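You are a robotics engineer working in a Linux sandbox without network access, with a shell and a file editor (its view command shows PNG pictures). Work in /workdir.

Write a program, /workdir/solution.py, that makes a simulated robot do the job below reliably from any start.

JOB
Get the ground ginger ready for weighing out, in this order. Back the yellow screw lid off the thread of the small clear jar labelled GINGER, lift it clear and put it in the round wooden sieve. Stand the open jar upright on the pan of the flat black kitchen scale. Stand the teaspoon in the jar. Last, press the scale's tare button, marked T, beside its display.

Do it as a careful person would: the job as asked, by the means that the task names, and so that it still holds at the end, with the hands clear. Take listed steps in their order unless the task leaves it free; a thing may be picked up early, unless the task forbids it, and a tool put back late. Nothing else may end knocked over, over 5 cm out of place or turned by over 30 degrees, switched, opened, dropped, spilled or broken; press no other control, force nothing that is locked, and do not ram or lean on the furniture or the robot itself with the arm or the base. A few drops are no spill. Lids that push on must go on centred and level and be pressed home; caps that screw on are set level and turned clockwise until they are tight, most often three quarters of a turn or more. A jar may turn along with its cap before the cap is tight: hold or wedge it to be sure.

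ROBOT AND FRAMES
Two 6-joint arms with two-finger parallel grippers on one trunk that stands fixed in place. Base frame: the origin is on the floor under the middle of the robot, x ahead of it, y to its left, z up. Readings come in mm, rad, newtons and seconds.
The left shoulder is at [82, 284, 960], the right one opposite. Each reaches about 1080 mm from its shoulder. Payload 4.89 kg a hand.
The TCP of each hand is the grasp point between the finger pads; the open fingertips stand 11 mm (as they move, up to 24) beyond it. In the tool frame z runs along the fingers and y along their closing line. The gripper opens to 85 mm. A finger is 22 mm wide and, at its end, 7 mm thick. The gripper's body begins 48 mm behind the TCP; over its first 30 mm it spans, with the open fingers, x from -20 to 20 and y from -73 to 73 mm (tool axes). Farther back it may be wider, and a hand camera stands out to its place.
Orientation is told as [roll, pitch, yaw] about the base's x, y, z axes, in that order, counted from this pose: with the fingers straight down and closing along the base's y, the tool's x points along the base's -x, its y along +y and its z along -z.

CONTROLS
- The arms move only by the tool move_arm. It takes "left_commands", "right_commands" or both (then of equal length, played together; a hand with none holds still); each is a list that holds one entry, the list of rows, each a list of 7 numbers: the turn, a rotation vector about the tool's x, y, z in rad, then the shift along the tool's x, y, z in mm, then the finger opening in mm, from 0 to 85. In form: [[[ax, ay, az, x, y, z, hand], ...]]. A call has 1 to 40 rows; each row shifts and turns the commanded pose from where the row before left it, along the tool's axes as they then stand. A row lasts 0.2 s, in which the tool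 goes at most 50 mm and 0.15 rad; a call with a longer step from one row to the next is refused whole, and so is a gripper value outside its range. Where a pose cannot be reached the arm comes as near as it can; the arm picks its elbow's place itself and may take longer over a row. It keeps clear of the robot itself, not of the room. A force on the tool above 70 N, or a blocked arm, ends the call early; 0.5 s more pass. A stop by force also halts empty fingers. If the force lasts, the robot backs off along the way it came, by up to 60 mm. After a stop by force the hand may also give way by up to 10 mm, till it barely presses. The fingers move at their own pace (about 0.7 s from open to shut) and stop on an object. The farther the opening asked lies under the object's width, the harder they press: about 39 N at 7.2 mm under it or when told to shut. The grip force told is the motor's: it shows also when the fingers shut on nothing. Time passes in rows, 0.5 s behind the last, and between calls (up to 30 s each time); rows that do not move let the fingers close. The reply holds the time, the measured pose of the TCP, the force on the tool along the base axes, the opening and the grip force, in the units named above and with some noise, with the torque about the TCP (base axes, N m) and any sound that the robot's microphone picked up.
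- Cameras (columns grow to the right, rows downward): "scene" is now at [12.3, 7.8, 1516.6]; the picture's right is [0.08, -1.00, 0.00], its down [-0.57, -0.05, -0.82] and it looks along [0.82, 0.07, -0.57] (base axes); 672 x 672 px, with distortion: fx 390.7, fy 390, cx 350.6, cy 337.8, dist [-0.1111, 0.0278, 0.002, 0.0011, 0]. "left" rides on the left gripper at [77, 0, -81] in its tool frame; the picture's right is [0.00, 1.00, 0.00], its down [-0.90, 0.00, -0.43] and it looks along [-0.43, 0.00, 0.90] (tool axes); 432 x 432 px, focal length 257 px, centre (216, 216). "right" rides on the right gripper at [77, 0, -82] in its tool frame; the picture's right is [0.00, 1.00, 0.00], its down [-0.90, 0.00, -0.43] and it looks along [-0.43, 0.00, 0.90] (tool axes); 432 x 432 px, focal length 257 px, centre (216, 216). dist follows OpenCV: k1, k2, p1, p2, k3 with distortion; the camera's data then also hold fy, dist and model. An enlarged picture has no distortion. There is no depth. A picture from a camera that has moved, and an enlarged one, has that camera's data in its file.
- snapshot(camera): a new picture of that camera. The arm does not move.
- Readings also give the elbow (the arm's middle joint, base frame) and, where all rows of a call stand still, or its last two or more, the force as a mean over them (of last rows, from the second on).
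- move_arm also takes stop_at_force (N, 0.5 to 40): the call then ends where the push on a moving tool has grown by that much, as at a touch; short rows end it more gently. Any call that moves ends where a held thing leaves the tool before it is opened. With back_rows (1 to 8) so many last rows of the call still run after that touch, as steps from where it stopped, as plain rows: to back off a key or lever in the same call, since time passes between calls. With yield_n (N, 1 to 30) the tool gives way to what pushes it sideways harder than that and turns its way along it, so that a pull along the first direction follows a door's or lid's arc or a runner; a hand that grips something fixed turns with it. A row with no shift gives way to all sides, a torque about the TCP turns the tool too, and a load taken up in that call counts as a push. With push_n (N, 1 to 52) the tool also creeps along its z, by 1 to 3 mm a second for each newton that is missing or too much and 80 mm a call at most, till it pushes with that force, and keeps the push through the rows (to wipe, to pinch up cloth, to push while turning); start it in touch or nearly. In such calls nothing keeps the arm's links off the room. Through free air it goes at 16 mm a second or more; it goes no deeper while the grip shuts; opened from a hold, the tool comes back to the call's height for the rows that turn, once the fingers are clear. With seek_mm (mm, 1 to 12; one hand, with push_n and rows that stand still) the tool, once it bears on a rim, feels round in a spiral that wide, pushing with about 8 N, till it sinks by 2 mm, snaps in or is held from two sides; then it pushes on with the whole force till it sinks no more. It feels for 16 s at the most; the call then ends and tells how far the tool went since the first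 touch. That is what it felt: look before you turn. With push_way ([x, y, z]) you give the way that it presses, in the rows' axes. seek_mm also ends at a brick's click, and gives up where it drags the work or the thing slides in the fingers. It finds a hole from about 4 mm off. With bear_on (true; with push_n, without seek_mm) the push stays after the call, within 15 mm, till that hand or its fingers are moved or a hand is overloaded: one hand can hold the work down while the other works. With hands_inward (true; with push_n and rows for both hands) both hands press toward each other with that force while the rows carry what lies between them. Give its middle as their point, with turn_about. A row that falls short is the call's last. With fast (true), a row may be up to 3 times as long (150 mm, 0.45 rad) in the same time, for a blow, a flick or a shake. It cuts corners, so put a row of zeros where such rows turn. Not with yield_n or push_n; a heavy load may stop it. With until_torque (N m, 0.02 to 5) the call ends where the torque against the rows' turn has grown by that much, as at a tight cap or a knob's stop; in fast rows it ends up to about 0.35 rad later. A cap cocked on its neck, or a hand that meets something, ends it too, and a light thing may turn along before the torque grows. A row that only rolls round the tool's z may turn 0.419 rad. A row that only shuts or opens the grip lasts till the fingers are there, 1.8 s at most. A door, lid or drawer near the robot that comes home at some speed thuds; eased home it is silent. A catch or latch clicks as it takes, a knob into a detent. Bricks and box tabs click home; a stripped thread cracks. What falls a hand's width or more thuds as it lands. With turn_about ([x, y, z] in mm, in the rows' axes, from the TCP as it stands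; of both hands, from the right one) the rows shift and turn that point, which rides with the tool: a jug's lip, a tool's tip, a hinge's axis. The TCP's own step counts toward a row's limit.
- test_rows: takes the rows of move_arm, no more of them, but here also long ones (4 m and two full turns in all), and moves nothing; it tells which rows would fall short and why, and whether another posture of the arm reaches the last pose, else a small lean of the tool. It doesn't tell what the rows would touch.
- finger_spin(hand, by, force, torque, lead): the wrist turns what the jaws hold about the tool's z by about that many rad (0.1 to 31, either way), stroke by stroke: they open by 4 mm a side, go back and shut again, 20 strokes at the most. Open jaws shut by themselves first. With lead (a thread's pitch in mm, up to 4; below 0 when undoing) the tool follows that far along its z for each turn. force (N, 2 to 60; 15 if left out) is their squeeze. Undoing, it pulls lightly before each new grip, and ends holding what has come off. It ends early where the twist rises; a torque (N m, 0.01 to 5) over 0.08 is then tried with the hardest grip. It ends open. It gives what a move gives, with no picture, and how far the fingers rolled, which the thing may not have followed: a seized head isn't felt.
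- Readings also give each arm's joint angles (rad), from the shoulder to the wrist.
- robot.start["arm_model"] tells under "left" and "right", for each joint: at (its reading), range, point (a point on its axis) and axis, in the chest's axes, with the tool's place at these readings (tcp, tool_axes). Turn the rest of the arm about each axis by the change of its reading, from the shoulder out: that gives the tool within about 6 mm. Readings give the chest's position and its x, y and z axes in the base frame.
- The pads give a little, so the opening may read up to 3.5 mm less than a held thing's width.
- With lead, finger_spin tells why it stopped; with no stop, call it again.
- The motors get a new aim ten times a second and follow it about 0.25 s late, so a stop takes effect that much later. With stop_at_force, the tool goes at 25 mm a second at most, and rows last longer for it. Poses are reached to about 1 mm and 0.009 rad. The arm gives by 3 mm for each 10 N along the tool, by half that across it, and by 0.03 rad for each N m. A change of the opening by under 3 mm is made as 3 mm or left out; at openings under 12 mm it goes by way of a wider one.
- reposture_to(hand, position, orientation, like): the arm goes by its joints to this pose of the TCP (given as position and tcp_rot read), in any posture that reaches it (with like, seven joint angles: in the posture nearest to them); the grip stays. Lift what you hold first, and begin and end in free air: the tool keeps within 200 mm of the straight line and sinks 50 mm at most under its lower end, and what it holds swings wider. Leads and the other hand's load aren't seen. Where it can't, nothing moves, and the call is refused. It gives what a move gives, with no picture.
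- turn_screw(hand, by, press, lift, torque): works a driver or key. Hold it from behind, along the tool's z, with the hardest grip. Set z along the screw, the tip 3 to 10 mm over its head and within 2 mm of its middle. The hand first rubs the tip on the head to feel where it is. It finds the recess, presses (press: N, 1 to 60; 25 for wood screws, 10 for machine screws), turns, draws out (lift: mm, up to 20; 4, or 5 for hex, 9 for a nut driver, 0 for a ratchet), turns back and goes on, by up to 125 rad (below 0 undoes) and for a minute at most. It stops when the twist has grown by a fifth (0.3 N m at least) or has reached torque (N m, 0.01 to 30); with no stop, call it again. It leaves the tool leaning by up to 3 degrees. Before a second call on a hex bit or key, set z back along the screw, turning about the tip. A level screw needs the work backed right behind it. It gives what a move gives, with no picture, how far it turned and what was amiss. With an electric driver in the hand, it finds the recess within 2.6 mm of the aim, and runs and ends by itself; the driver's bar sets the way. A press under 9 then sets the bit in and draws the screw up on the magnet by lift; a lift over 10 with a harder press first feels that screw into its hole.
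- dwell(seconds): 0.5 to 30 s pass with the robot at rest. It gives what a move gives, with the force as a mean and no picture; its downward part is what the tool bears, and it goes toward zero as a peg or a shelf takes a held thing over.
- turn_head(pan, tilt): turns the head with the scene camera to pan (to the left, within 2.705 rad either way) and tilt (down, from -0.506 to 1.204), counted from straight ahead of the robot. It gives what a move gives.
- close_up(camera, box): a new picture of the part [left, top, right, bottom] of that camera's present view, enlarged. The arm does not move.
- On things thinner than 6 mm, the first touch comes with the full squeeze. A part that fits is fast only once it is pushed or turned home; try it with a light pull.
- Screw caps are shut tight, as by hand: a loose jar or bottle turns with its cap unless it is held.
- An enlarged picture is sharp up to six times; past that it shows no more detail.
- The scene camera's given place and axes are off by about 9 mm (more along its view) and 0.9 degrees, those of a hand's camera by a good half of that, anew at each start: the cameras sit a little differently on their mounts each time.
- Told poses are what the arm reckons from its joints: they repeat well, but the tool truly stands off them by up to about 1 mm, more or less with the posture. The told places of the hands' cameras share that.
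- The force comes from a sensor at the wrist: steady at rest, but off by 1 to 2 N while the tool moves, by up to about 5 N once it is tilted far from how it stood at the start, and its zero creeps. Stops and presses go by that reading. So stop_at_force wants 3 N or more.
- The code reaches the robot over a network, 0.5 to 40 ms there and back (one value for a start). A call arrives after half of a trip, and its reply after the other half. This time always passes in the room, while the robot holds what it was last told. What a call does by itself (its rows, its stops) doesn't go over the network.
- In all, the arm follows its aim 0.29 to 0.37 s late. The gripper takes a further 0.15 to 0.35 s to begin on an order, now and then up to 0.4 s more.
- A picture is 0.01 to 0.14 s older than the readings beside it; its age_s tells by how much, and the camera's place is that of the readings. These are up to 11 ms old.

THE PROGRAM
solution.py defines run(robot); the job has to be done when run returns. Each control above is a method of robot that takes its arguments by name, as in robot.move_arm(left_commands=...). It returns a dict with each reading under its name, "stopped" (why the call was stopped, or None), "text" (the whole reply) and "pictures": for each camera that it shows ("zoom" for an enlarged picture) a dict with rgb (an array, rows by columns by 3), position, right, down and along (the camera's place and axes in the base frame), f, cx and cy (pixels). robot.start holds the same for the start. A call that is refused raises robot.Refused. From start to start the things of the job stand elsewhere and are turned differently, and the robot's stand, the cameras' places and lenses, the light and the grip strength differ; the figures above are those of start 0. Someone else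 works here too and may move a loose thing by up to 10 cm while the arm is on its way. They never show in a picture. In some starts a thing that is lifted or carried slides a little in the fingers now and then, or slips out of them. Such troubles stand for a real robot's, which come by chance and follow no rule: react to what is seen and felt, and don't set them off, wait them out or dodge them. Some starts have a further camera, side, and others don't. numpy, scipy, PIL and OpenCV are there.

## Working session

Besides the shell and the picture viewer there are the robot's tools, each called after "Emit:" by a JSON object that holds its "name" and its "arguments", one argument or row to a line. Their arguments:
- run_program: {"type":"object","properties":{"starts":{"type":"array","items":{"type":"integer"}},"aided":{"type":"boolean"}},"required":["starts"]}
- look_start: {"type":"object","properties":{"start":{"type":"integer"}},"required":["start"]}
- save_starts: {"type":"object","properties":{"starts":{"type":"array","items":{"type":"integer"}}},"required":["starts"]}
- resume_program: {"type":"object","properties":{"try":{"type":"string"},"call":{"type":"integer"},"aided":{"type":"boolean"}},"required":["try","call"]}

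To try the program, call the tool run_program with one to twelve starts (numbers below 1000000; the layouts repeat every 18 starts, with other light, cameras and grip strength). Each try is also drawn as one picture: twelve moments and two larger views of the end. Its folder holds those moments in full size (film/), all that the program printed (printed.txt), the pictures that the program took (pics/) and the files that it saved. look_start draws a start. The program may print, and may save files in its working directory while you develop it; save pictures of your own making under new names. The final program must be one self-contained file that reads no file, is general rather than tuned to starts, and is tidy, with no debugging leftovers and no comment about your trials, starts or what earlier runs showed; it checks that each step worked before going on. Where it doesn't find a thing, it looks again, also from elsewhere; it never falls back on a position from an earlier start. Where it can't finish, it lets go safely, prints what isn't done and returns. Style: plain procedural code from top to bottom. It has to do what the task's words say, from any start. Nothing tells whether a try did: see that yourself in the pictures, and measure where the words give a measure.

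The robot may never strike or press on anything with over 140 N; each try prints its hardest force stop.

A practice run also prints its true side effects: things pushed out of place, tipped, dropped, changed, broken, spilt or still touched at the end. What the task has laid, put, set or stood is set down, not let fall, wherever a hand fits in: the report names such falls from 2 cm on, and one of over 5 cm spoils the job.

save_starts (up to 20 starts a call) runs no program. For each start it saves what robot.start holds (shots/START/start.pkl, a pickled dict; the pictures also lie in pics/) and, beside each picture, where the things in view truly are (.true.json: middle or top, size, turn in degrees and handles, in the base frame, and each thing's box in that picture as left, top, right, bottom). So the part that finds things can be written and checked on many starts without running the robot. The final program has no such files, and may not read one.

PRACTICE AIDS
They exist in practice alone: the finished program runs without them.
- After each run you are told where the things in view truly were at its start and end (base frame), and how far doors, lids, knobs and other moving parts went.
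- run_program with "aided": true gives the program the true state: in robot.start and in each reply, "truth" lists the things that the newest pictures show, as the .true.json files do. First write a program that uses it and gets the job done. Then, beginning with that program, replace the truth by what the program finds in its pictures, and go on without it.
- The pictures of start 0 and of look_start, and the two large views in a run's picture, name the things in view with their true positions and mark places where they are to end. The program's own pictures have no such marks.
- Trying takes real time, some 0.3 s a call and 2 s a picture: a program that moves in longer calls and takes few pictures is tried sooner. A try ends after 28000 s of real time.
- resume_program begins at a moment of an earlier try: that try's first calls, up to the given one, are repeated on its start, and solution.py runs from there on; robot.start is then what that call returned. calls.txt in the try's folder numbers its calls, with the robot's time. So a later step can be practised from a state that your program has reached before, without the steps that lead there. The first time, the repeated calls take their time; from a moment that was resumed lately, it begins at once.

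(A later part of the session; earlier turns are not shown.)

View /workdir/dev/t.png

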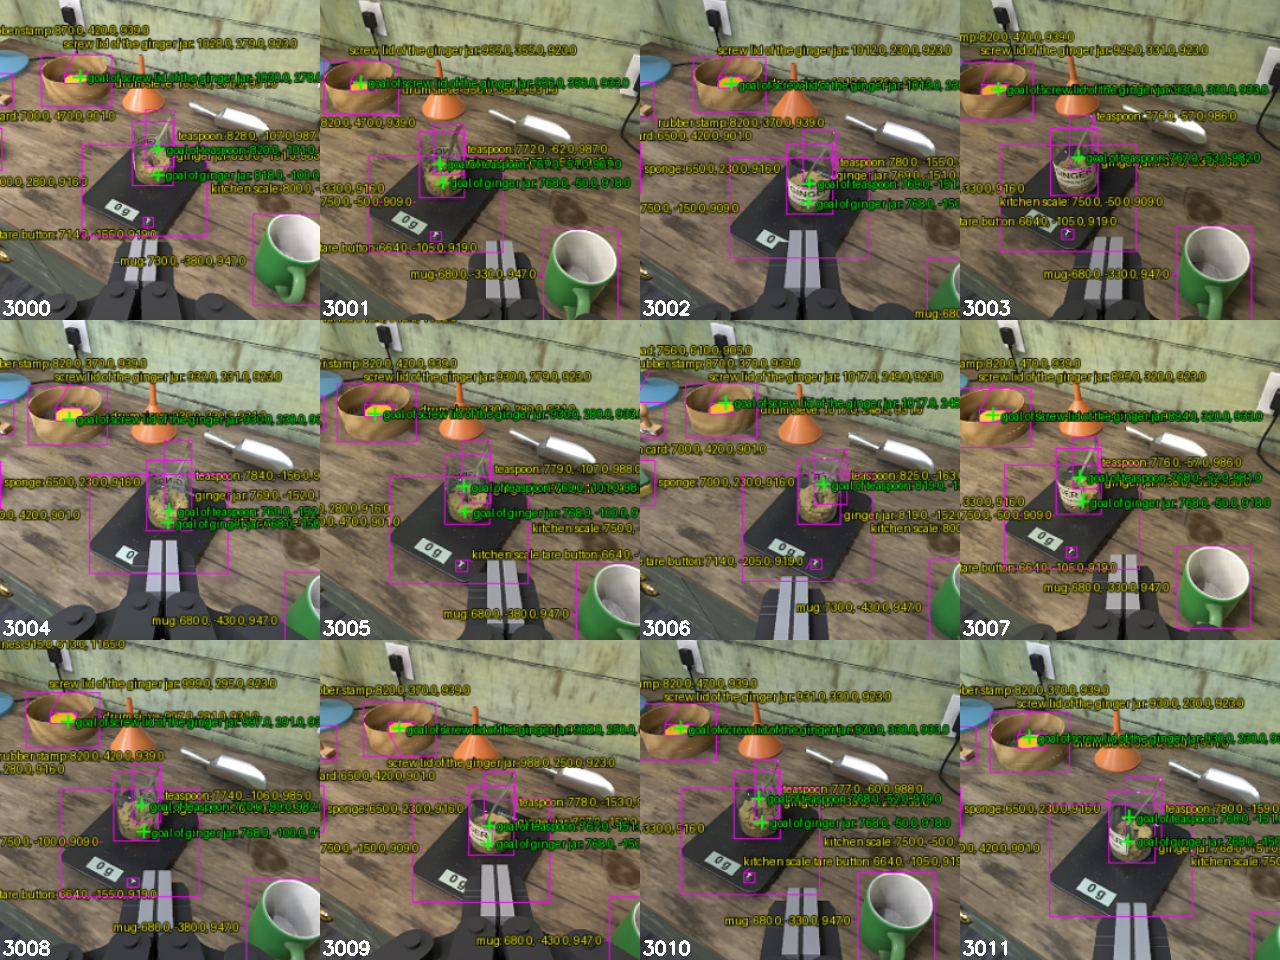

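Emit:
{"name": "run_program", "arguments": {
  "starts": [3012,3013,3014,3015,3016,3017,3018,3019,3020,3021,3022,3023]
}}

```text
start 3012: the program ran to its end; ended at 198 s after 113 calls; force stops 0; side effects: none; picture: runs/036_start3012/film.png
truly, at the start (base frame, mm): ginger jar middle [659.0, 49.0, 950.0], turned 14.0 degrees; screw lid of the ginger jar middle [659.0, 49.0, 996.0], turned 14.0 degrees; drum sieve middle [873.0, 268.0, 931.0], turned -96.0 degrees; kitchen scale pan top [768.0, -100.0, 918.0], turned -90.0 degrees; teaspoon middle [640.0, 120.0, 907.0], turned 0.0 degrees; phone stand middle [-1337.0, 1820.0, 895.0], turned 155.0 degrees; kitchen scale tare button middle [664.0, -155.0, 919.0], slid to -0.0 (shut 0.0, open 2.0); mug middle [680.0, -380.0, 947.0], turned -160.0 degrees
truly, at the end (base frame, mm): ginger jar middle [770.0, -101.0, 968.0], turned -2.0 degrees; screw lid of the ginger jar middle [873.0, 267.0, 923.0], turned -100.0 degrees; drum sieve middle [873.0, 268.0, 931.0], turned -96.0 degrees; kitchen scale pan top [768.0, -100.0, 918.0], turned -90.0 degrees; teaspoon middle [775.0, -110.0, 987.0], turned 131.0 degrees; phone stand middle [-1337.0, 1820.0, 895.0], turned 155.0 degrees; kitchen scale tare button middle [664.0, -155.0, 919.0], slid to -0.0 (shut 0.0, open 2.0); sponge middle [650.0, 280.0, 916.0]; batch card middle [650.0, 470.0, 901.0], turned -88.0 degrees; mug middle [680.0, -380.0, 947.0], turned -160.0 degrees; rubber stamp middle [820.0, 420.0, 939.0], turned -80.0 degrees; ink pad middle [634.0, 660.0, 906.0], turned 0.0 degrees; kitchen scale middle [750.0, -100.0, 909.0], turned -90.0 degrees; desk fan vanes middle [915.0, 613.0, 1165.0], turned to 0.0 degrees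 (shut 0.0, open 180.0); lid of the ink pad middle [706.0, 660.0, 905.0], turned to 180.0 degrees (shut 0.0, open 180.0)
truly, parts that move: kitchen scale tare button slides from 0 (shut) to 2 (open) mm: -0 at the start, -0 to 1.6 on the way, -0 at the end; desk fan vanes turns from 0 (shut) to 180 (open) degrees: 0 at the start, 0 to 0 on the way, 0 at the end; lid of the ink pad turns from 0 (shut) to 180 (open) degrees: 180 at the start, 180 to 180 on the way, 180 at the end; desk fan speed dial turns from 0 (shut) to 120 (open) degrees: 0 at the start, 0 to 0 on the way, 0 at the end
Done: find the things.
Done: unscrew the lid.
Done: put the lid in the sieve.
Done: stand the jar on the scale.
Done: stand the spoon in the jar.
Done: press the tare button.

start 3013: the program ran to its end; ended at 435 s after 273 calls; force stops 0; side effects: none; picture: runs/036_start3013/film.png
truly, at the start (base frame, mm): ginger jar middle [819.0, 314.0, 950.0], turned 15.0 degrees; screw lid of the ginger jar middle [819.0, 314.0, 996.0], turned 15.0 degrees; drum sieve middle [980.0, 330.0, 931.0], turned 0.0 degrees; kitchen scale pan top [818.0, -50.0, 918.0], turned -90.0 degrees; teaspoon middle [858.0, 101.0, 907.0], turned 175.0 degrees; phone stand middle [-1492.0, 1845.0, 895.0], turned -151.0 degrees; kitchen scale tare button middle [714.0, -105.0, 919.0], slid to -0.0 (shut 0.0, open 2.0); sponge middle [700.0, 330.0, 916.0]
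truly, at the end (base frame, mm): ginger jar middle [816.0, -51.0, 968.0], turned -9.0 degrees; screw lid of the ginger jar middle [981.0, 330.0, 923.0], turned -103.0 degrees; drum sieve middle [980.0, 330.0, 931.0], turned 0.0 degrees; kitchen scale pan top [818.0, -50.0, 918.0], turned -90.0 degrees; teaspoon middle [822.0, -59.0, 987.0], turned 140.0 degrees; phone stand middle [-1492.0, 1845.0, 895.0], turned -151.0 degrees; kitchen scale tare button middle [714.0, -105.0, 919.0], slid to -0.0 (shut 0.0, open 2.0); sponge middle [700.0, 330.0, 916.0]; mug middle [730.0, -330.0, 947.0], turned -160.0 degrees; batch card middle [700.0, 520.0, 901.0], turned -88.0 degrees; rubber stamp middle [870.0, 470.0, 939.0], turned -80.0 degrees
truly, parts that move: kitchen scale tare button slides from 0 (shut) to 2 (open) mm: -0 at the start, -0 to 1.6 on the way, -0 at the end; desk fan vanes turns from 0 (shut) to 180 (open) degrees: 0 at the start, 0 to 0 on the way, 0 at the end; desk fan speed dial turns from 0 (shut) to 120 (open) degrees: 0 at the start, 0 to 0 on the way, 0 at the end; second drawer slides from 0 (shut) to 455 (open) mm: 0 at the start, 0 to 0 on the way, 0 at the end; top drawer slides from 0 (shut) to 455 (open) mm: 0 at the start, 0 to 0 on the way, 0 at the end; left cupboard door turns from 0 (shut) to 108 (open) degrees: 0 at the start, 0 to 0 on the way, 0 at the end
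Done: find the things.
Done: unscrew the lid.
Done: put the lid in the sieve.
Done: stand the jar on the scale.
Done: stand the spoon in the jar.
Done: press the tare button.

start 3014: the program ran to its end; ended at 251 s after 146 calls; force stops 0; side effects: none; picture: runs/036_start3014/film.png
truly, at the start (base frame, mm): ginger jar middle [850.0, 324.0, 950.0], turned 172.0 degrees; screw lid of the ginger jar middle [850.0, 324.0, 996.0], turned 172.0 degrees; drum sieve middle [1026.0, 302.0, 931.0], turned 5.0 degrees; kitchen scale pan top [768.0, -100.0, 918.0], turned -90.0 degrees; teaspoon middle [768.0, 91.0, 907.0], turned -86.0 degrees; kitchen scale tare button middle [664.0, -155.0, 919.0], slid to -0.0 (shut 0.0, open 2.0); kitchen scale middle [750.0, -100.0, 909.0], turned -90.0 degrees; mug middle [680.0, -380.0, 947.0], turned -160.0 degrees; sponge middle [650.0, 280.0, 916.0]
truly, at the end (base frame, mm): ginger jar middle [770.0, -100.0, 968.0], turned 132.0 degrees; screw lid of the ginger jar middle [1029.0, 304.0, 923.0], turned 40.0 degrees; drum sieve middle [1026.0, 302.0, 931.0], turned 5.0 degrees; kitchen scale pan top [768.0, -100.0, 918.0], turned -90.0 degrees; teaspoon middle [781.0, -112.0, 994.0], turned 135.0 degrees; kitchen scale tare button middle [664.0, -155.0, 919.0], slid to -0.0 (shut 0.0, open 2.0); sponge middle [650.0, 280.0, 916.0]; mug middle [680.0, -380.0, 947.0], turned -160.0 degrees; batch card middle [650.0, 470.0, 901.0], turned -88.0 degrees; rubber stamp middle [820.0, 420.0, 939.0], turned -80.0 degrees; ink pad middle [634.0, 660.0, 906.0], turned 0.0 degrees; kitchen scale middle [750.0, -100.0, 909.0], turned -90.0 degrees; desk fan vanes middle [915.0, 613.0, 1165.0],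 turned to 0.0 degrees (shut 0.0, open 180.0); lid of the ink pad middle [706.0, 660.0, 905.0], turned to 180.0 degrees (shut 0.0, open 180.0)
truly, parts that move: kitchen scale tare button slides from 0 (shut) to 2 (open) mm: -0 at the start, -0 to 1.6 on the way, -0 at the end; desk fan vanes turns from 0 (shut) to 180 (open) degrees: 0 at the start, 0 to 0 on the way, 0 at the end; desk fan speed dial turns from 0 (shut) to 120 (open) degrees: 0 at the start, 0 to 0 on the way, 0 at the end; top drawer slides from 0 (shut) to 455 (open) mm: 0 at the start, 0 to 0 on the way, 0 at the end; second drawer slides from 0 (shut) to 455 (open) mm: 0 at the start, 0 to 0 on the way, 0 at the end; lid of the ink pad turns from 0 (shut) to 180 (open) degrees: 180 at the start, 180 to 180 on the way, 180 at the end; left cupboard door turns from 0 (shut) to 108 (open) degrees: 0 at the start, 0 to 0 on the way, 0 at the end
Done: find the things.
Done: unscrew the lid.
Done: put the lid in the sieve.
Done: stand the jar on the scale.
Done: stand the spoon in the jar.
Done: press the tare button.

start 3015: the program ran to its end; ended at 202 s after 114 calls; force stops 0; side effects: none; picture: runs/036_start3015/film.png
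truly, at the start (base frame, mm): ginger jar middle [823.0, 118.0, 950.0], turned -132.0 degrees; screw lid of the ginger jar middle [823.0, 118.0, 996.0], turned -132.0 degrees; drum sieve middle [930.0, 280.0, 931.0], turned 0.0 degrees; kitchen scale pan top [768.0, -100.0, 918.0], turned -90.0 degrees; teaspoon middle [648.0, 85.0, 907.0], turned 4.0 degrees; kitchen scale tare button middle [664.0, -155.0, 919.0], slid to -0.0 (shut 0.0, open 2.0)
truly, at the end (base frame, mm): ginger jar middle [767.0, -100.0, 968.0], turned -143.0 degrees; screw lid of the ginger jar middle [928.0, 281.0, 923.0], turned 124.0 degrees; drum sieve middle [930.0, 280.0, 931.0], turned 0.0 degrees; kitchen scale pan top [768.0, -100.0, 918.0], turned -90.0 degrees; teaspoon middle [777.0, -105.0, 988.0], turned 143.0 degrees; kitchen scale tare button middle [664.0, -155.0, 919.0], slid to -0.0 (shut 0.0, open 2.0); sponge middle [650.0, 280.0, 916.0]; mug middle [680.0, -380.0, 947.0], turned -160.0 degrees; batch card middle [650.0, 470.0, 901.0], turned -88.0 degrees; rubber stamp middle [820.0, 420.0, 939.0], turned -80.0 degrees; ink pad middle [634.0, 660.0, 906.0], turned 0.0 degrees; kitchen scale middle [750.0, -100.0, 909.0], turned -90.0 degrees; desk fan vanes middle [915.0, 613.0, 1165.0], turned to 0.0 degrees (shut 0.0, open 180.0); lid of the ink pad middle [706.0, 660.0, 905.0], turned to 180.0 degrees (shut 0.0, open 180.0)
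truly, parts that move: kitchen scale tare button slides from 0 (shut) to 2 (open) mm: -0 at the start, -0 to 1.6 on the way, -0 at the end; desk fan vanes turns from 0 (shut) to 180 (open) degrees: 0 at the start, 0 to 0 on the way, 0 at the end; desk fan speed dial turns from 0 (shut) to 120 (open) degrees: 0 at the start, 0 to 0 on the way, 0 at the end; lid of the ink pad turns from 0 (shut) to 180 (open) degrees: 180 at the start, 180 to 180 on the way, 180 at the end; top drawer slides from 0 (shut) to 455 (open) mm: 0 at the start, 0 to 0 on the way, 0 at the end; left cupboard door turns from 0 (shut) to 108 (open) degrees: 0 at the start, 0 to 0 on the way, 0 at the end
Done: find the things.
Done: unscrew the lid.
Done: put the lid in the sieve.
Done: stand the jar on the scale.
Done: stand the spoon in the jar.
Done: press the tare button.

start 3016: the program ran to its end; ended at 246 s after 142 calls; force stops 0; side effects: none; picture: runs/036_start3016/film.png
truly, at the start (base frame, mm): ginger jar middle [838.0, 72.0, 950.0], turned -69.0 degrees; screw lid of the ginger jar middle [838.0, 72.0, 996.0], turned -69.0 degrees; drum sieve middle [930.0, 230.0, 931.0], turned 0.0 degrees; kitchen scale pan top [768.0, -150.0, 918.0], turned -90.0 degrees; teaspoon middle [672.0, 78.0, 907.0], turned 139.0 degrees; phone stand middle [-1437.0, 1667.0, 895.0], turned 57.0 degrees; kitchen scale tare button middle [664.0, -205.0, 919.0], slid to -0.0 (shut 0.0, open 2.0); sponge middle [650.0, 230.0, 916.0]; batch card middle [650.0, 420.0, 901.0], turned -88.0 degrees; kitchen scale middle [750.0, -150.0, 909.0], turned -90.0 degrees; mug middle [680.0, -430.0, 947.0], turned -160.0 degrees
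truly, at the end (base frame, mm): ginger jar middle [770.0, -150.0, 968.0], turned -84.0 degrees; screw lid of the ginger jar middle [933.0, 230.0, 923.0], turned -178.0 degrees; drum sieve middle [930.0, 230.0, 931.0], turned 0.0 degrees; kitchen scale pan top [768.0, -150.0, 918.0], turned -90.0 degrees; teaspoon middle [783.0, -153.0, 990.0], turned 151.0 degrees; phone stand middle [-1437.0, 1667.0, 895.0], turned 57.0 degrees; kitchen scale tare button middle [664.0, -205.0, 919.0], slid to -0.0 (shut 0.0, open 2.0); batch card middle [650.0, 420.0, 901.0], turned -88.0 degrees; sponge middle [650.0, 230.0, 916.0]; mug middle [680.0, -430.0, 947.0], turned -160.0 degrees; rubber stamp middle [820.0, 370.0, 939.0], turned -80.0 degrees; ink pad middle [634.0, 610.0, 906.0], turned 0.0 degrees; kitchen scale middle [750.0, -150.0, 909.0], turned -90.0 degrees; desk fan vanes middle [915.0, 563.0, 1165.0], turned to 0.0 degrees (shut 0.0, open 180.0); lid of the ink pad middle [706.0, 610.0, 905.0], turned to 180.0 degrees (shut 0.0, open 180.0)
truly, parts that move: kitchen scale tare button slides from 0 (shut) to 2 (open) mm: -0 at the start, -0 to 2 on the way, -0 at the end; desk fan vanes turns from 0 (shut) to 180 (open) degrees: 0 at the start, 0 to 0 on the way, 0 at the end; lid of the ink pad turns from 0 (shut) to 180 (open) degrees: 180 at the start, 180 to 180 on the way, 180 at the end; desk fan speed dial turns from 0 (shut) to 120 (open) degrees: 0 at the start, 0 to 0 on the way, 0 at the end; left cupboard door turns from 0 (shut) to 108 (open) degrees: 0 at the start, 0 to 0 on the way, 0 at the end
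Done: find the things.
Done: unscrew the lid.
Done: put the lid in the sieve.
Done: stand the jar on the scale.
Done: stand the spoon in the jar.
Done: press the tare button.

start 3017: the program ran to its end; ended at 205 s after 114 calls; force stops 0; side effects: none; picture: runs/036_start3017/film.png
truly, at the start (base frame, mm): ginger jar middle [681.0, 94.0, 950.0], turned -156.0 degrees; screw lid of the ginger jar middle [681.0, 94.0, 996.0], turned -156.0 degrees; drum sieve middle [980.0, 230.0, 931.0], turned 0.0 degrees; kitchen scale pan top [818.0, -150.0, 918.0], turned -90.0 degrees; teaspoon middle [803.0, -2.0, 907.0], turned -2.0 degrees; phone stand middle [-1371.0, 1587.0, 895.0], turned -106.0 degrees; kitchen scale tare button middle [714.0, -205.0, 919.0], slid to -0.0 (shut 0.0, open 2.0)
truly, at the end (base frame, mm): ginger jar middle [823.0, -150.0, 968.0], turned -174.0 degrees; screw lid of the ginger jar middle [982.0, 230.0, 923.0], turned 89.0 degrees; drum sieve middle [980.0, 230.0, 931.0], turned 0.0 degrees; kitchen scale pan top [818.0, -150.0, 918.0], turned -90.0 degrees; teaspoon middle [834.0, -157.0, 989.0], turned 148.0 degrees; phone stand middle [-1371.0, 1587.0, 895.0], turned -106.0 degrees; kitchen scale tare button middle [714.0, -205.0, 919.0], slid to -0.0 (shut 0.0, open 2.0); batch card middle [700.0, 420.0, 901.0], turned -88.0 degrees; sponge middle [700.0, 230.0, 916.0]; mug middle [730.0, -430.0, 947.0], turned -160.0 degrees; ink pad middle [684.0, 610.0, 906.0], turned 0.0 degrees; rubber stamp middle [870.0, 370.0, 939.0], turned -80.0 degrees; lid of the ink pad middle [756.0, 610.0, 905.0], turned to 180.0 degrees (shut 0.0, open 180.0); kitchen scale middle [800.0, -150.0, 909.0],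 turned -90.0 degrees; desk fan vanes middle [965.0, 563.0, 1165.0], turned to 0.0 degrees (shut 0.0, open 180.0)
truly, parts that move: kitchen scale tare button slides from 0 (shut) to 2 (open) mm: -0 at the start, -0 to 1.6 on the way, -0 at the end; desk fan vanes turns from 0 (shut) to 180 (open) degrees: 0 at the start, 0 to 0 on the way, 0 at the end; desk fan speed dial turns from 0 (shut) to 120 (open) degrees: 0 at the start, 0 to 0 on the way, 0 at the end; lid of the ink pad turns from 0 (shut) to 180 (open) degrees: 180 at the start, 180 to 180 on the way, 180 at the end; top drawer slides from 0 (shut) to 455 (open) mm: 0 at the start, 0 to 0 on the way, 0 at the end
Done: find the things.
Done: unscrew the lid.
Done: put the lid in the sieve.
Done: stand the jar on the scale.
Done: stand the spoon in the jar.
Done: press the tare button.

start 3018: the program ran to its end; ended at 238 s after 131 calls; force stops 0; side effects: none; picture: runs/036_start3018/film.png
truly, at the start (base frame, mm): ginger jar middle [870.0, 86.0, 950.0], turned 180.0 degrees; screw lid of the ginger jar middle [870.0, 86.0, 996.0], turned 180.0 degrees; drum sieve middle [1030.0, 278.0, 931.0], turned 169.0 degrees; kitchen scale pan top [818.0, -100.0, 918.0], turned -90.0 degrees; teaspoon middle [721.0, 163.0, 907.0], turned 16.0 degrees; kitchen scale tare button middle [714.0, -155.0, 919.0], slid to -0.0 (shut 0.0, open 2.0)
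truly, at the end (base frame, mm): ginger jar middle [821.0, -99.0, 968.0], turned 168.0 degrees; screw lid of the ginger jar middle [1032.0, 279.0, 923.0], turned 30.0 degrees; drum sieve middle [1030.0, 278.0, 931.0], turned 169.0 degrees; kitchen scale pan top [818.0, -100.0, 918.0], turned -90.0 degrees; teaspoon middle [835.0, -103.0, 993.0], turned 161.0 degrees; kitchen scale tare button middle [714.0, -155.0, 919.0], slid to -0.0 (shut 0.0, open 2.0); sponge middle [700.0, 280.0, 916.0]; batch card middle [700.0, 470.0, 901.0], turned -88.0 degrees; mug middle [730.0, -380.0, 947.0], turned -160.0 degrees; rubber stamp middle [870.0, 420.0, 939.0], turned -80.0 degrees; ink pad middle [684.0, 660.0, 906.0], turned 0.0 degrees; kitchen scale middle [800.0, -100.0, 909.0], turned -90.0 degrees
truly, parts that move: kitchen scale tare button slides from 0 (shut) to 2 (open) mm: -0 at the start, -0 to 1.8 on the way, -0 at the end; desk fan vanes turns from 0 (shut) to 180 (open) degrees: 0 at the start, 0 to 0 on the way, 0 at the end; top drawer slides from 0 (shut) to 455 (open) mm: 0 at the start, 0 to 0 on the way, 0 at the end; desk fan speed dial turns from 0 (shut) to 120 (open) degrees: 0 at the start, 0 to 0 on the way, 0 at the end; lid of the ink pad turns from 0 (shut) to 180 (open) degrees: 180 at the start, 180 to 180 on the way, 180 at the end; second drawer slides from 0 (shut) to 455 (open) mm: 0 at the start, 0 to 0 on the way, 0 at the end; left cupboard door turns from 0 (shut) to 108 (open) degrees: 0 at the start, 0 to 0 on the way, 0 at the end
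Done: find the things.
Done: unscrew the lid.
Done: put the lid in the sieve.
Done: stand the jar on the scale.
Done: stand the spoon in the jar.
Done: press the tare button.

start 3019: the program ran to its end; ended at 211 s after 116 calls; force stops 0; side effects: none; picture: runs/036_start3019/film.png
truly, at the start (base frame, mm): ginger jar middle [780.0, 99.0, 950.0], turned 134.0 degrees; screw lid of the ginger jar middle [780.0, 99.0, 996.0], turned 134.0 degrees; drum sieve middle [956.0, 356.0, 931.0], turned 1.0 degrees; kitchen scale pan top [768.0, -50.0, 918.0], turned -90.0 degrees; teaspoon middle [751.0, 301.0, 907.0], turned -67.0 degrees; phone stand middle [-1458.0, 1720.0, 895.0], turned 138.0 degrees; kitchen scale tare button middle [664.0, -105.0, 919.0], slid to -0.0 (shut 0.0, open 2.0); sponge middle [650.0, 330.0, 916.0]
truly, at the end (base frame, mm): ginger jar middle [768.0, -52.0, 968.0], turned 146.0 degrees; screw lid of the ginger jar middle [957.0, 355.0, 923.0], turned 32.0 degrees; drum sieve middle [956.0, 356.0, 931.0], turned 1.0 degrees; kitchen scale pan top [768.0, -50.0, 918.0], turned -90.0 degrees; teaspoon middle [770.0, -65.0, 989.0], turned 106.0 degrees; phone stand middle [-1458.0, 1720.0, 895.0], turned 138.0 degrees; kitchen scale tare button middle [664.0, -105.0, 919.0], slid to -0.0 (shut 0.0, open 2.0); sponge middle [650.0, 330.0, 916.0]; mug middle [680.0, -330.0, 947.0], turned -160.0 degrees; batch card middle [650.0, 520.0, 901.0], turned -88.0 degrees; rubber stamp middle [820.0, 470.0, 939.0], turned -80.0 degrees; kitchen scale middle [750.0, -50.0, 909.0], turned -90.0 degrees; ink pad middle [634.0, 710.0, 906.0], turned 0.0 degrees
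truly, parts that move: kitchen scale tare button slides from 0 (shut) to 2 (open) mm: -0 at the start, -0 to 1.7 on the way, -0 at the end; kettle lid turns from 0 (shut) to 82 (open) degrees: -0 at the start, -0 to -0 on the way, -0 at the end; desk fan vanes turns from 0 (shut) to 180 (open) degrees: 0 at the start, 0 to 0 on the way, 0 at the end; desk fan speed dial turns from 0 (shut) to 120 (open) degrees: 0 at the start, 0 to 0 on the way, 0 at the end; lid of the ink pad turns from 0 (shut) to 180 (open) degrees: 180 at the start, 180 to 180 on the way, 180 at the end; second drawer slides from 0 (shut) to 455 (open) mm: 0 at the start, 0 to 0 on the way, 0 at the end
Done: find the things.
Done: unscrew the lid.
Done: put the lid in the sieve.
Done: stand the jar on the scale.
Done: stand the spoon in the jar.
Done: press the tare button.

start 3020: the program ran to its end; ended at 206 s after 113 calls; force stops 0; side effects: none; picture: runs/036_start3020/film.png
truly, at the start (base frame, mm): ginger jar middle [761.0, 161.0, 950.0], turned -40.0 degrees; screw lid of the ginger jar middle [761.0, 161.0, 996.0], turned -40.0 degrees; drum sieve middle [1013.0, 230.0, 931.0], turned 11.0 degrees; kitchen scale pan top [768.0, -150.0, 918.0], turned -90.0 degrees; teaspoon middle [648.0, 11.0, 907.0], turned -135.0 degrees; phone stand middle [-1446.0, 1490.0, 895.0], turned 96.0 degrees; kitchen scale tare button middle [664.0, -205.0, 919.0], slid to -0.0 (shut 0.0, open 2.0); kitchen scale middle [750.0, -150.0, 909.0], turned -90.0 degrees
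truly, at the end (base frame, mm): ginger jar middle [769.0, -151.0, 968.0], turned -58.0 degrees; screw lid of the ginger jar middle [1013.0, 230.0, 923.0], turned -154.0 degrees; drum sieve middle [1013.0, 230.0, 931.0], turned 11.0 degrees; kitchen scale pan top [768.0, -150.0, 918.0], turned -90.0 degrees; teaspoon middle [780.0, -155.0, 990.0], turned 151.0 degrees; phone stand middle [-1446.0, 1490.0, 895.0], turned 96.0 degrees; kitchen scale tare button middle [664.0, -205.0, 919.0], slid to -0.0 (shut 0.0, open 2.0); batch card middle [650.0, 420.0, 901.0], turned -88.0 degrees; sponge middle [650.0, 230.0, 916.0]; mug middle [680.0, -430.0, 947.0], turned -160.0 degrees; rubber stamp middle [820.0, 370.0, 939.0], turned -80.0 degrees; ink pad middle [634.0, 610.0, 906.0], turned 0.0 degrees; kitchen scale middle [750.0, -150.0, 909.0], turned -90.0 degrees; desk fan vanes middle [915.0, 563.0, 1165.0], turned to 0.0 degrees (shut 0.0, open 180.0); lid of the ink pad middle [706.0, 610.0, 905.0], turned to 180.0 degrees (shut 0.0, open 180.0)
truly, parts that move: kitchen scale tare button slides from 0 (shut) to 2 (open) mm: -0 at the start, -0 to 1.6 on the way, -0 at the end; desk fan vanes turns from 0 (shut) to 180 (open) degrees: 0 at the start, 0 to 0 on the way, 0 at the end; lid of the ink pad turns from 0 (shut) to 180 (open) degrees: 180 at the start, 180 to 180 on the way, 180 at the end; desk fan speed dial turns from 0 (shut) to 120 (open) degrees: 0 at the start, 0 to 0 on the way, 0 at the end; left cupboard door turns from 0 (shut) to 108 (open) degrees: 0 at the start, 0 to 0 on the way, 0 at the end
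Done: find the things.
Done: unscrew the lid.
Done: put the lid in the sieve.
Done: stand the jar on the scale.
Done: stand the spoon in the jar.
Done: press the tare button.

start 3021: the program ran to its end; ended at 219 s after 139 calls; force stops 0; side effects: none; picture: runs/036_start3021/film.png
truly, at the start (base frame, mm): ginger jar middle [776.0, 303.0, 950.0], turned -64.0 degrees; screw lid of the ginger jar middle [776.0, 303.0, 996.0], turned -64.0 degrees; drum sieve middle [930.0, 330.0, 931.0], turned 0.0 degrees; kitchen scale pan top [768.0, -50.0, 918.0], turned -90.0 degrees; teaspoon middle [594.0, 129.0, 907.0], turned 110.0 degrees; phone stand middle [-1302.0, 1819.0, 895.0], turned 31.0 degrees; kitchen scale tare button middle [664.0, -105.0, 919.0], slid to -0.0 (shut 0.0, open 2.0)
truly, at the end (base frame, mm): ginger jar middle [769.0, -51.0, 968.0], turned -81.0 degrees; screw lid of the ginger jar middle [931.0, 332.0, 923.0], turned -176.0 degrees; drum sieve middle [930.0, 330.0, 931.0], turned 0.0 degrees; kitchen scale pan top [768.0, -50.0, 918.0], turned -90.0 degrees; teaspoon middle [777.0, -58.0, 988.0], turned 138.0 degrees; phone stand middle [-1302.0, 1819.0, 895.0], turned 31.0 degrees; kitchen scale tare button middle [664.0, -105.0, 919.0], slid to -0.0 (shut 0.0, open 2.0); sponge middle [650.0, 330.0, 916.0]; mug middle [680.0, -330.0, 947.0], turned -160.0 degrees; batch card middle [650.0, 520.0, 901.0], turned -88.0 degrees; rubber stamp middle [820.0, 470.0, 939.0], turned -80.0 degrees; kitchen scale middle [750.0, -50.0, 909.0], turned -90.0 degrees; ink pad middle [634.0, 710.0, 906.0], turned 0.0 degrees
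truly, parts that move: kitchen scale tare button slides from 0 (shut) to 2 (open) mm: -0 at the start, -0 to 2 on the way, -0 at the end; kettle lid turns from 0 (shut) to 82 (open) degrees: -0 at the start, -0 to -0 on the way, -0 at the end; desk fan vanes turns from 0 (shut) to 180 (open) degrees: 0 at the start, 0 to 0 on the way, 0 at the end; desk fan speed dial turns from 0 (shut) to 120 (open) degrees: 0 at the start, 0 to 0 on the way, 0 at the end; second drawer slides from 0 (shut) to 455 (open) mm: 0 at the start, 0 to 0 on the way, 0 at the end; left cupboard door turns from 0 (shut) to 108 (open) degrees: 0 at the start, 0 to 0 on the way, 0 at the end
Done: find the things.
Done: unscrew the lid.
Done: put the lid in the sieve.
Done: stand the jar on the scale.
Done: stand the spoon in the jar.
Done: press the tare button.

start 3022: the program ran to its end; ended at 199 s after 113 calls; force stops 0; side effects: none; picture: runs/036_start3022/film.png
truly, at the start (base frame, mm): ginger jar middle [762.0, 198.0, 950.0], turned 167.0 degrees; screw lid of the ginger jar middle [762.0, 198.0, 996.0], turned 167.0 degrees; drum sieve middle [930.0, 230.0, 931.0], turned 0.0 degrees; kitchen scale pan top [768.0, -150.0, 918.0], turned -90.0 degrees; teaspoon middle [839.0, 80.0, 907.0], turned 24.0 degrees; kitchen scale tare button middle [664.0, -205.0, 919.0], slid to -0.0 (shut 0.0, open 2.0); sponge middle [650.0, 230.0, 916.0]; kitchen scale middle [750.0, -150.0, 909.0], turned -90.0 degrees
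truly, at the end (base frame, mm): ginger jar middle [771.0, -150.0, 968.0], turned 127.0 degrees; screw lid of the ginger jar middle [931.0, 230.0, 923.0], turned 32.0 degrees; drum sieve middle [930.0, 230.0, 931.0], turned 0.0 degrees; kitchen scale pan top [768.0, -150.0, 918.0], turned -90.0 degrees; teaspoon middle [779.0, -161.0, 991.0], turned 134.0 degrees; kitchen scale tare button middle [664.0, -205.0, 919.0], slid to -0.0 (shut 0.0, open 2.0); batch card middle [650.0, 420.0, 901.0], turned -88.0 degrees; sponge middle [650.0, 230.0, 916.0]; mug middle [680.0, -430.0, 947.0], turned -160.0 degrees; rubber stamp middle [820.0, 370.0, 939.0], turned -80.0 degrees; ink pad middle [634.0, 610.0, 906.0], turned 0.0 degrees; kitchen scale middle [750.0, -150.0, 909.0], turned -90.0 degrees; desk fan vanes middle [915.0, 563.0, 1165.0], turned to 0.0 degrees (shut 0.0, open 180.0); lid of the ink pad middle [706.0, 610.0, 905.0], turned to 180.0 degrees (shut 0.0, open 180.0)
truly, parts that move: kitchen scale tare button slides from 0 (shut) to 2 (open) mm: -0 at the start, -0 to 1.6 on the way, -0 at the end; desk fan vanes turns from 0 (shut) to 180 (open) degrees: 0 at the start, 0 to 0 on the way, 0 at the end; lid of the ink pad turns from 0 (shut) to 180 (open) degrees: 180 at the start, 180 to 180 on the way, 180 at the end; desk fan speed dial turns from 0 (shut) to 120 (open) degrees: 0 at the start, 0 to 0 on the way, 0 at the end; second drawer slides from 0 (shut) to 455 (open) mm: 0 at the start, 0 to 0 on the way, 0 at the end
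Done: find the things.
Done: unscrew the lid.
Done: put the lid in the sieve.
Done: stand the jar on the scale.
Done: stand the spoon in the jar.
Done: press the tare button.

start 3023: the program ran to its end; ended at 235 s after 134 calls; force stops 0; side effects: none; picture: runs/036_start3023/film.png
truly, at the start (base frame, mm): ginger jar middle [816.0, 138.0, 950.0], turned 168.0 degrees; screw lid of the ginger jar middle [816.0, 138.0, 996.0], turned 168.0 degrees; drum sieve middle [930.0, 280.0, 931.0], turned 0.0 degrees; kitchen scale pan top [768.0, -100.0, 918.0], turned -90.0 degrees; teaspoon middle [699.0, 124.0, 907.0], turned 122.0 degrees; phone stand middle [-1482.0, 1575.0, 895.0], turned 171.0 degrees; kitchen scale tare button middle [664.0, -155.0, 919.0], slid to -0.0 (shut 0.0, open 2.0); sponge middle [650.0, 280.0, 916.0]
truly, at the end (base frame, mm): ginger jar middle [768.0, -100.0, 968.0], turned 156.0 degrees; screw lid of the ginger jar middle [930.0, 279.0, 923.0], turned 62.0 degrees; drum sieve middle [930.0, 280.0, 931.0], turned 0.0 degrees; kitchen scale pan top [768.0, -100.0, 918.0], turned -90.0 degrees; teaspoon middle [776.0, -109.0, 990.0], turned 136.0 degrees; phone stand middle [-1482.0, 1575.0, 895.0], turned 171.0 degrees; kitchen scale tare button middle [664.0, -155.0, 919.0], slid to -0.0 (shut 0.0, open 2.0); sponge middle [650.0, 280.0, 916.0]; mug middle [680.0, -380.0, 947.0], turned -160.0 degrees; batch card middle [650.0, 470.0, 901.0], turned -88.0 degrees; rubber stamp middle [820.0, 420.0, 939.0], turned -80.0 degrees; ink pad middle [634.0, 660.0, 906.0], turned 0.0 degrees; kitchen scale middle [750.0, -100.0, 909.0], turned -90.0 degrees; desk fan vanes middle [915.0, 613.0, 1165.0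], turned to 0.0 degrees (shut 0.0, open 180.0); lid of the ink pad middle [706.0, 660.0, 905.0], turned to 180.0 degrees (shut 0.0, open 180.0)
truly, parts that move: kitchen scale tare button slides from 0 (shut) to 2 (open) mm: -0 at the start, -0 to 1.6 on the way, -0 at the end; desk fan vanes turns from 0 (shut) to 180 (open) degrees: 0 at the start, 0 to 0 on the way, 0 at the end; lid of the ink pad turns from 0 (shut) to 180 (open) degrees: 180 at the start, 180 to 180 on the way, 180 at the end; desk fan speed dial turns from 0 (shut) to 120 (open) degrees: 0 at the start, 0 to 0 on the way, 0 at the end; left cupboard door turns from 0 (shut) to 108 (open) degrees: 0 at the start, 0 to 0 on the way, 0 at the end
Done: find the things.
Done: unscrew the lid.
Done: put the lid in the sieve.
Done: stand the jar on the scale.
Done: stand the spoon in the jar.
Done: press the tare button.
```

```bash
cd /workdir && cmp solution.py dev/final_c.py && python - <<'EOF'
import cv2,numpy as np,re,glob
ims=[]
for s in range(3012,3024):
    f=cv2.imread(f'runs/036_start{s}/film.png')[600:1000,760:1160]; f=cv2.resize(f[30:300,60:330],(300,300)); cv2.putText(f,str(s),(2,294),0,0.6,(255,255,255),2); ims.append(f)
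cv2.imwrite('dev/t.png',np.vstack([np.hstack(ims[i:i+4]) for i in (0,4,8)]))
for s in range(3000,3024):
    d=glob.glob(f'runs/03[56]_start{s}')[0]
    c=[l.split()[-1] for l in open(d+'/calls.txt') if l[0].isdigit()]
    t=''.join(x[0] for x in c); presses=len(re.findall('dmmmds',t)); n=t.index('dmmmds')
    pics=''.join(f.split('_')[-1][0] for f in sorted(glob.glob(d+'/pics/*.png')) if '/000_' not in f and 'scene' not in f)
    print(s,'presses',presses,'other dwells',[i+1 for i,x in enumerate(t[:n]) if x=='d'],'before tare',n,pics[:len(pics)-2*presses].upper().replace('L','l'))
EOF
```

```text
3000 presses 6 other dwells [] before tare 124 lRRRllllllllRRRRRllllRRRllRllllRR
3001 presses 1 other dwells [] before tare 107 lRRRlllRRRRRllllRRRllRllllRR
3002 presses 2 other dwells [] before tare 106 lRRRlllRRRRRllllRRRllRllllRR
3003 presses 7 other dwells [] before tare 134 lRRRllllllllRRRRRllllRRRllRllllllllRR
3004 presses 1 other dwells [] before tare 106 lRRRlllRRRRRllllRRRllRllllRR
3005 presses 1 other dwells [] before tare 108 lRRRlllRRRRRllllRRRllRllllRR
3006 presses 4 other dwells [] before tare 108 lRRRlllRRRRRllllRRRllRllllRR
3007 presses 3 other dwells [] before tare 115 lRRRlllRRRRRllllRRRllRllllllllRR
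3008 presses 13 other dwells [] before tare 107 lRRRlllRRRRRllllRRRllRllllRR
3009 presses 3 other dwells [] before tare 106 lRRRlllRRRRRllllRRRllRllllRR
3010 presses 2 other dwells [] before tare 106 lRRRlllRRRRRllllRRRllRllllRR
3011 presses 1 other dwells [] before tare 124 lRRRllllllllRRRRRllllRRRllRllllRR
3012 presses 1 other dwells [] before tare 106 lRRRlllRRRRRllllRRRllRllllRR
3013 presses 5 other dwells [143, 162, 198] before tare 229 lRRRllllllllRRRRRllllRRRllllllllRRRllRllllRlllllRlllllllllRlllllRR
3014 presses 1 other dwells [27] before tare 139 lRRRlllllllllllllRRRRRllllRRRllRllllRR
3015 presses 1 other dwells [] before tare 107 lRRRlllRRRRRllllRRRllRllllRR
3016 presses 1 other dwells [] before tare 135 lRRRllllllllRRRRRllllRRRllRlllllllllRR
3017 presses 1 other dwells [] before tare 106 lRRRlllRRRRRllllRRRllRllllRR
3018 presses 1 other dwells [] before tare 124 lRRRllllllllRRRRRllllRRRllRllllRR
3019 presses 1 other dwells [] before tare 109 lRRRlllRRRRRllllRRRllRllllRR
3020 presses 1 other dwells [] before tare 106 lRRRlllRRRRRllllRRRllRllllRR
3021 presses 2 other dwells [] before tare 123 lRRRllllllllRRRRRllllRRRllRllllRR
3022 presses 1 other dwells [] before tare 106 lRRRlllRRRRRllllRRRllRllllRR
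3023 presses 2 other dwells [] before tare 118 lRRRlllRRRRRllllRRRllRlllllllllRR
```

View /workdir/dev/t.png

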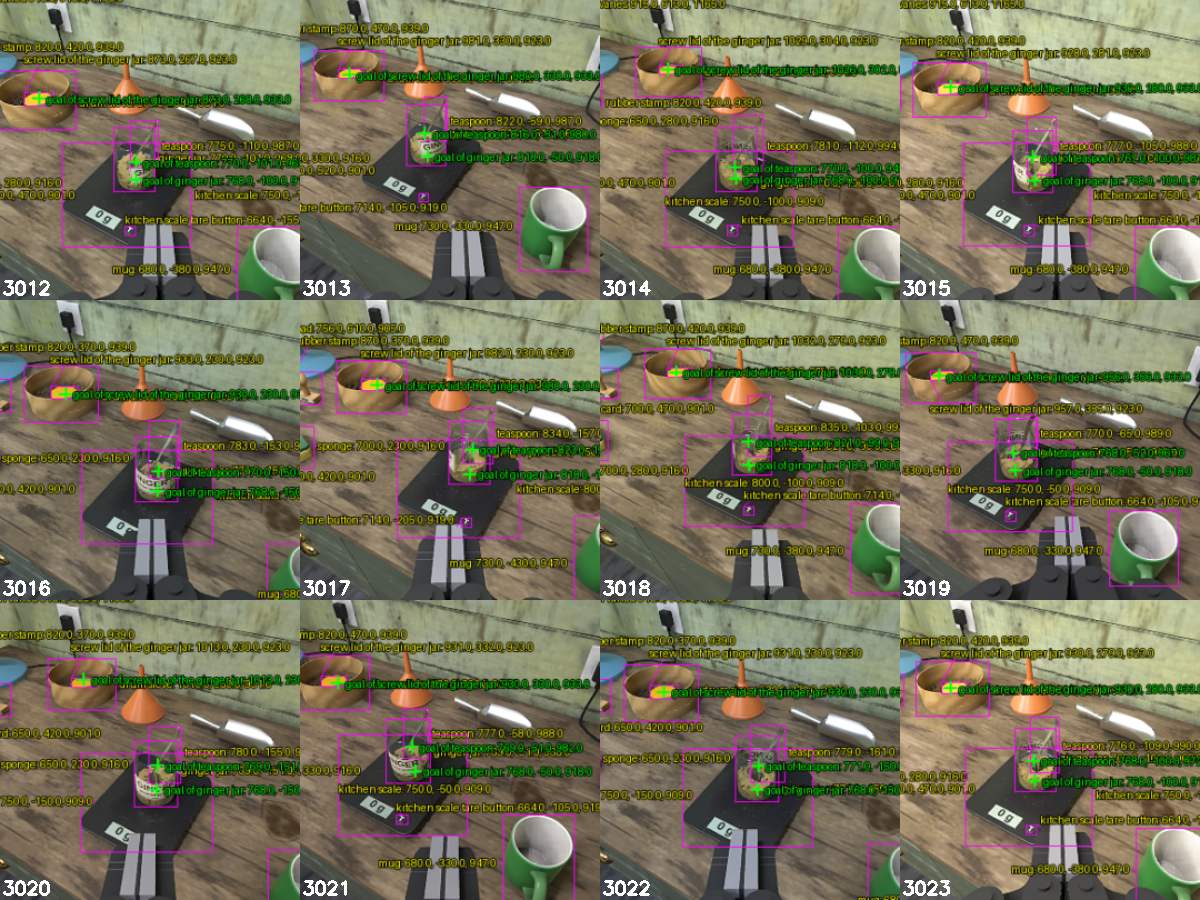

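```bash
cd /workdir && cmp solution.py dev/final_c.py && echo SAME && wc -l solution.py && python3 -m py_compile solution.py && echo COMPILES && grep -nE "open\(|np\.load|pickle|imread|imwrite|truth" solution.py | head -20; ls
```

```text
SAME
1394 solution.py
COMPILES
__pycache__
dev
pics
runs
shots
solution.py
src
src_018
start0
```

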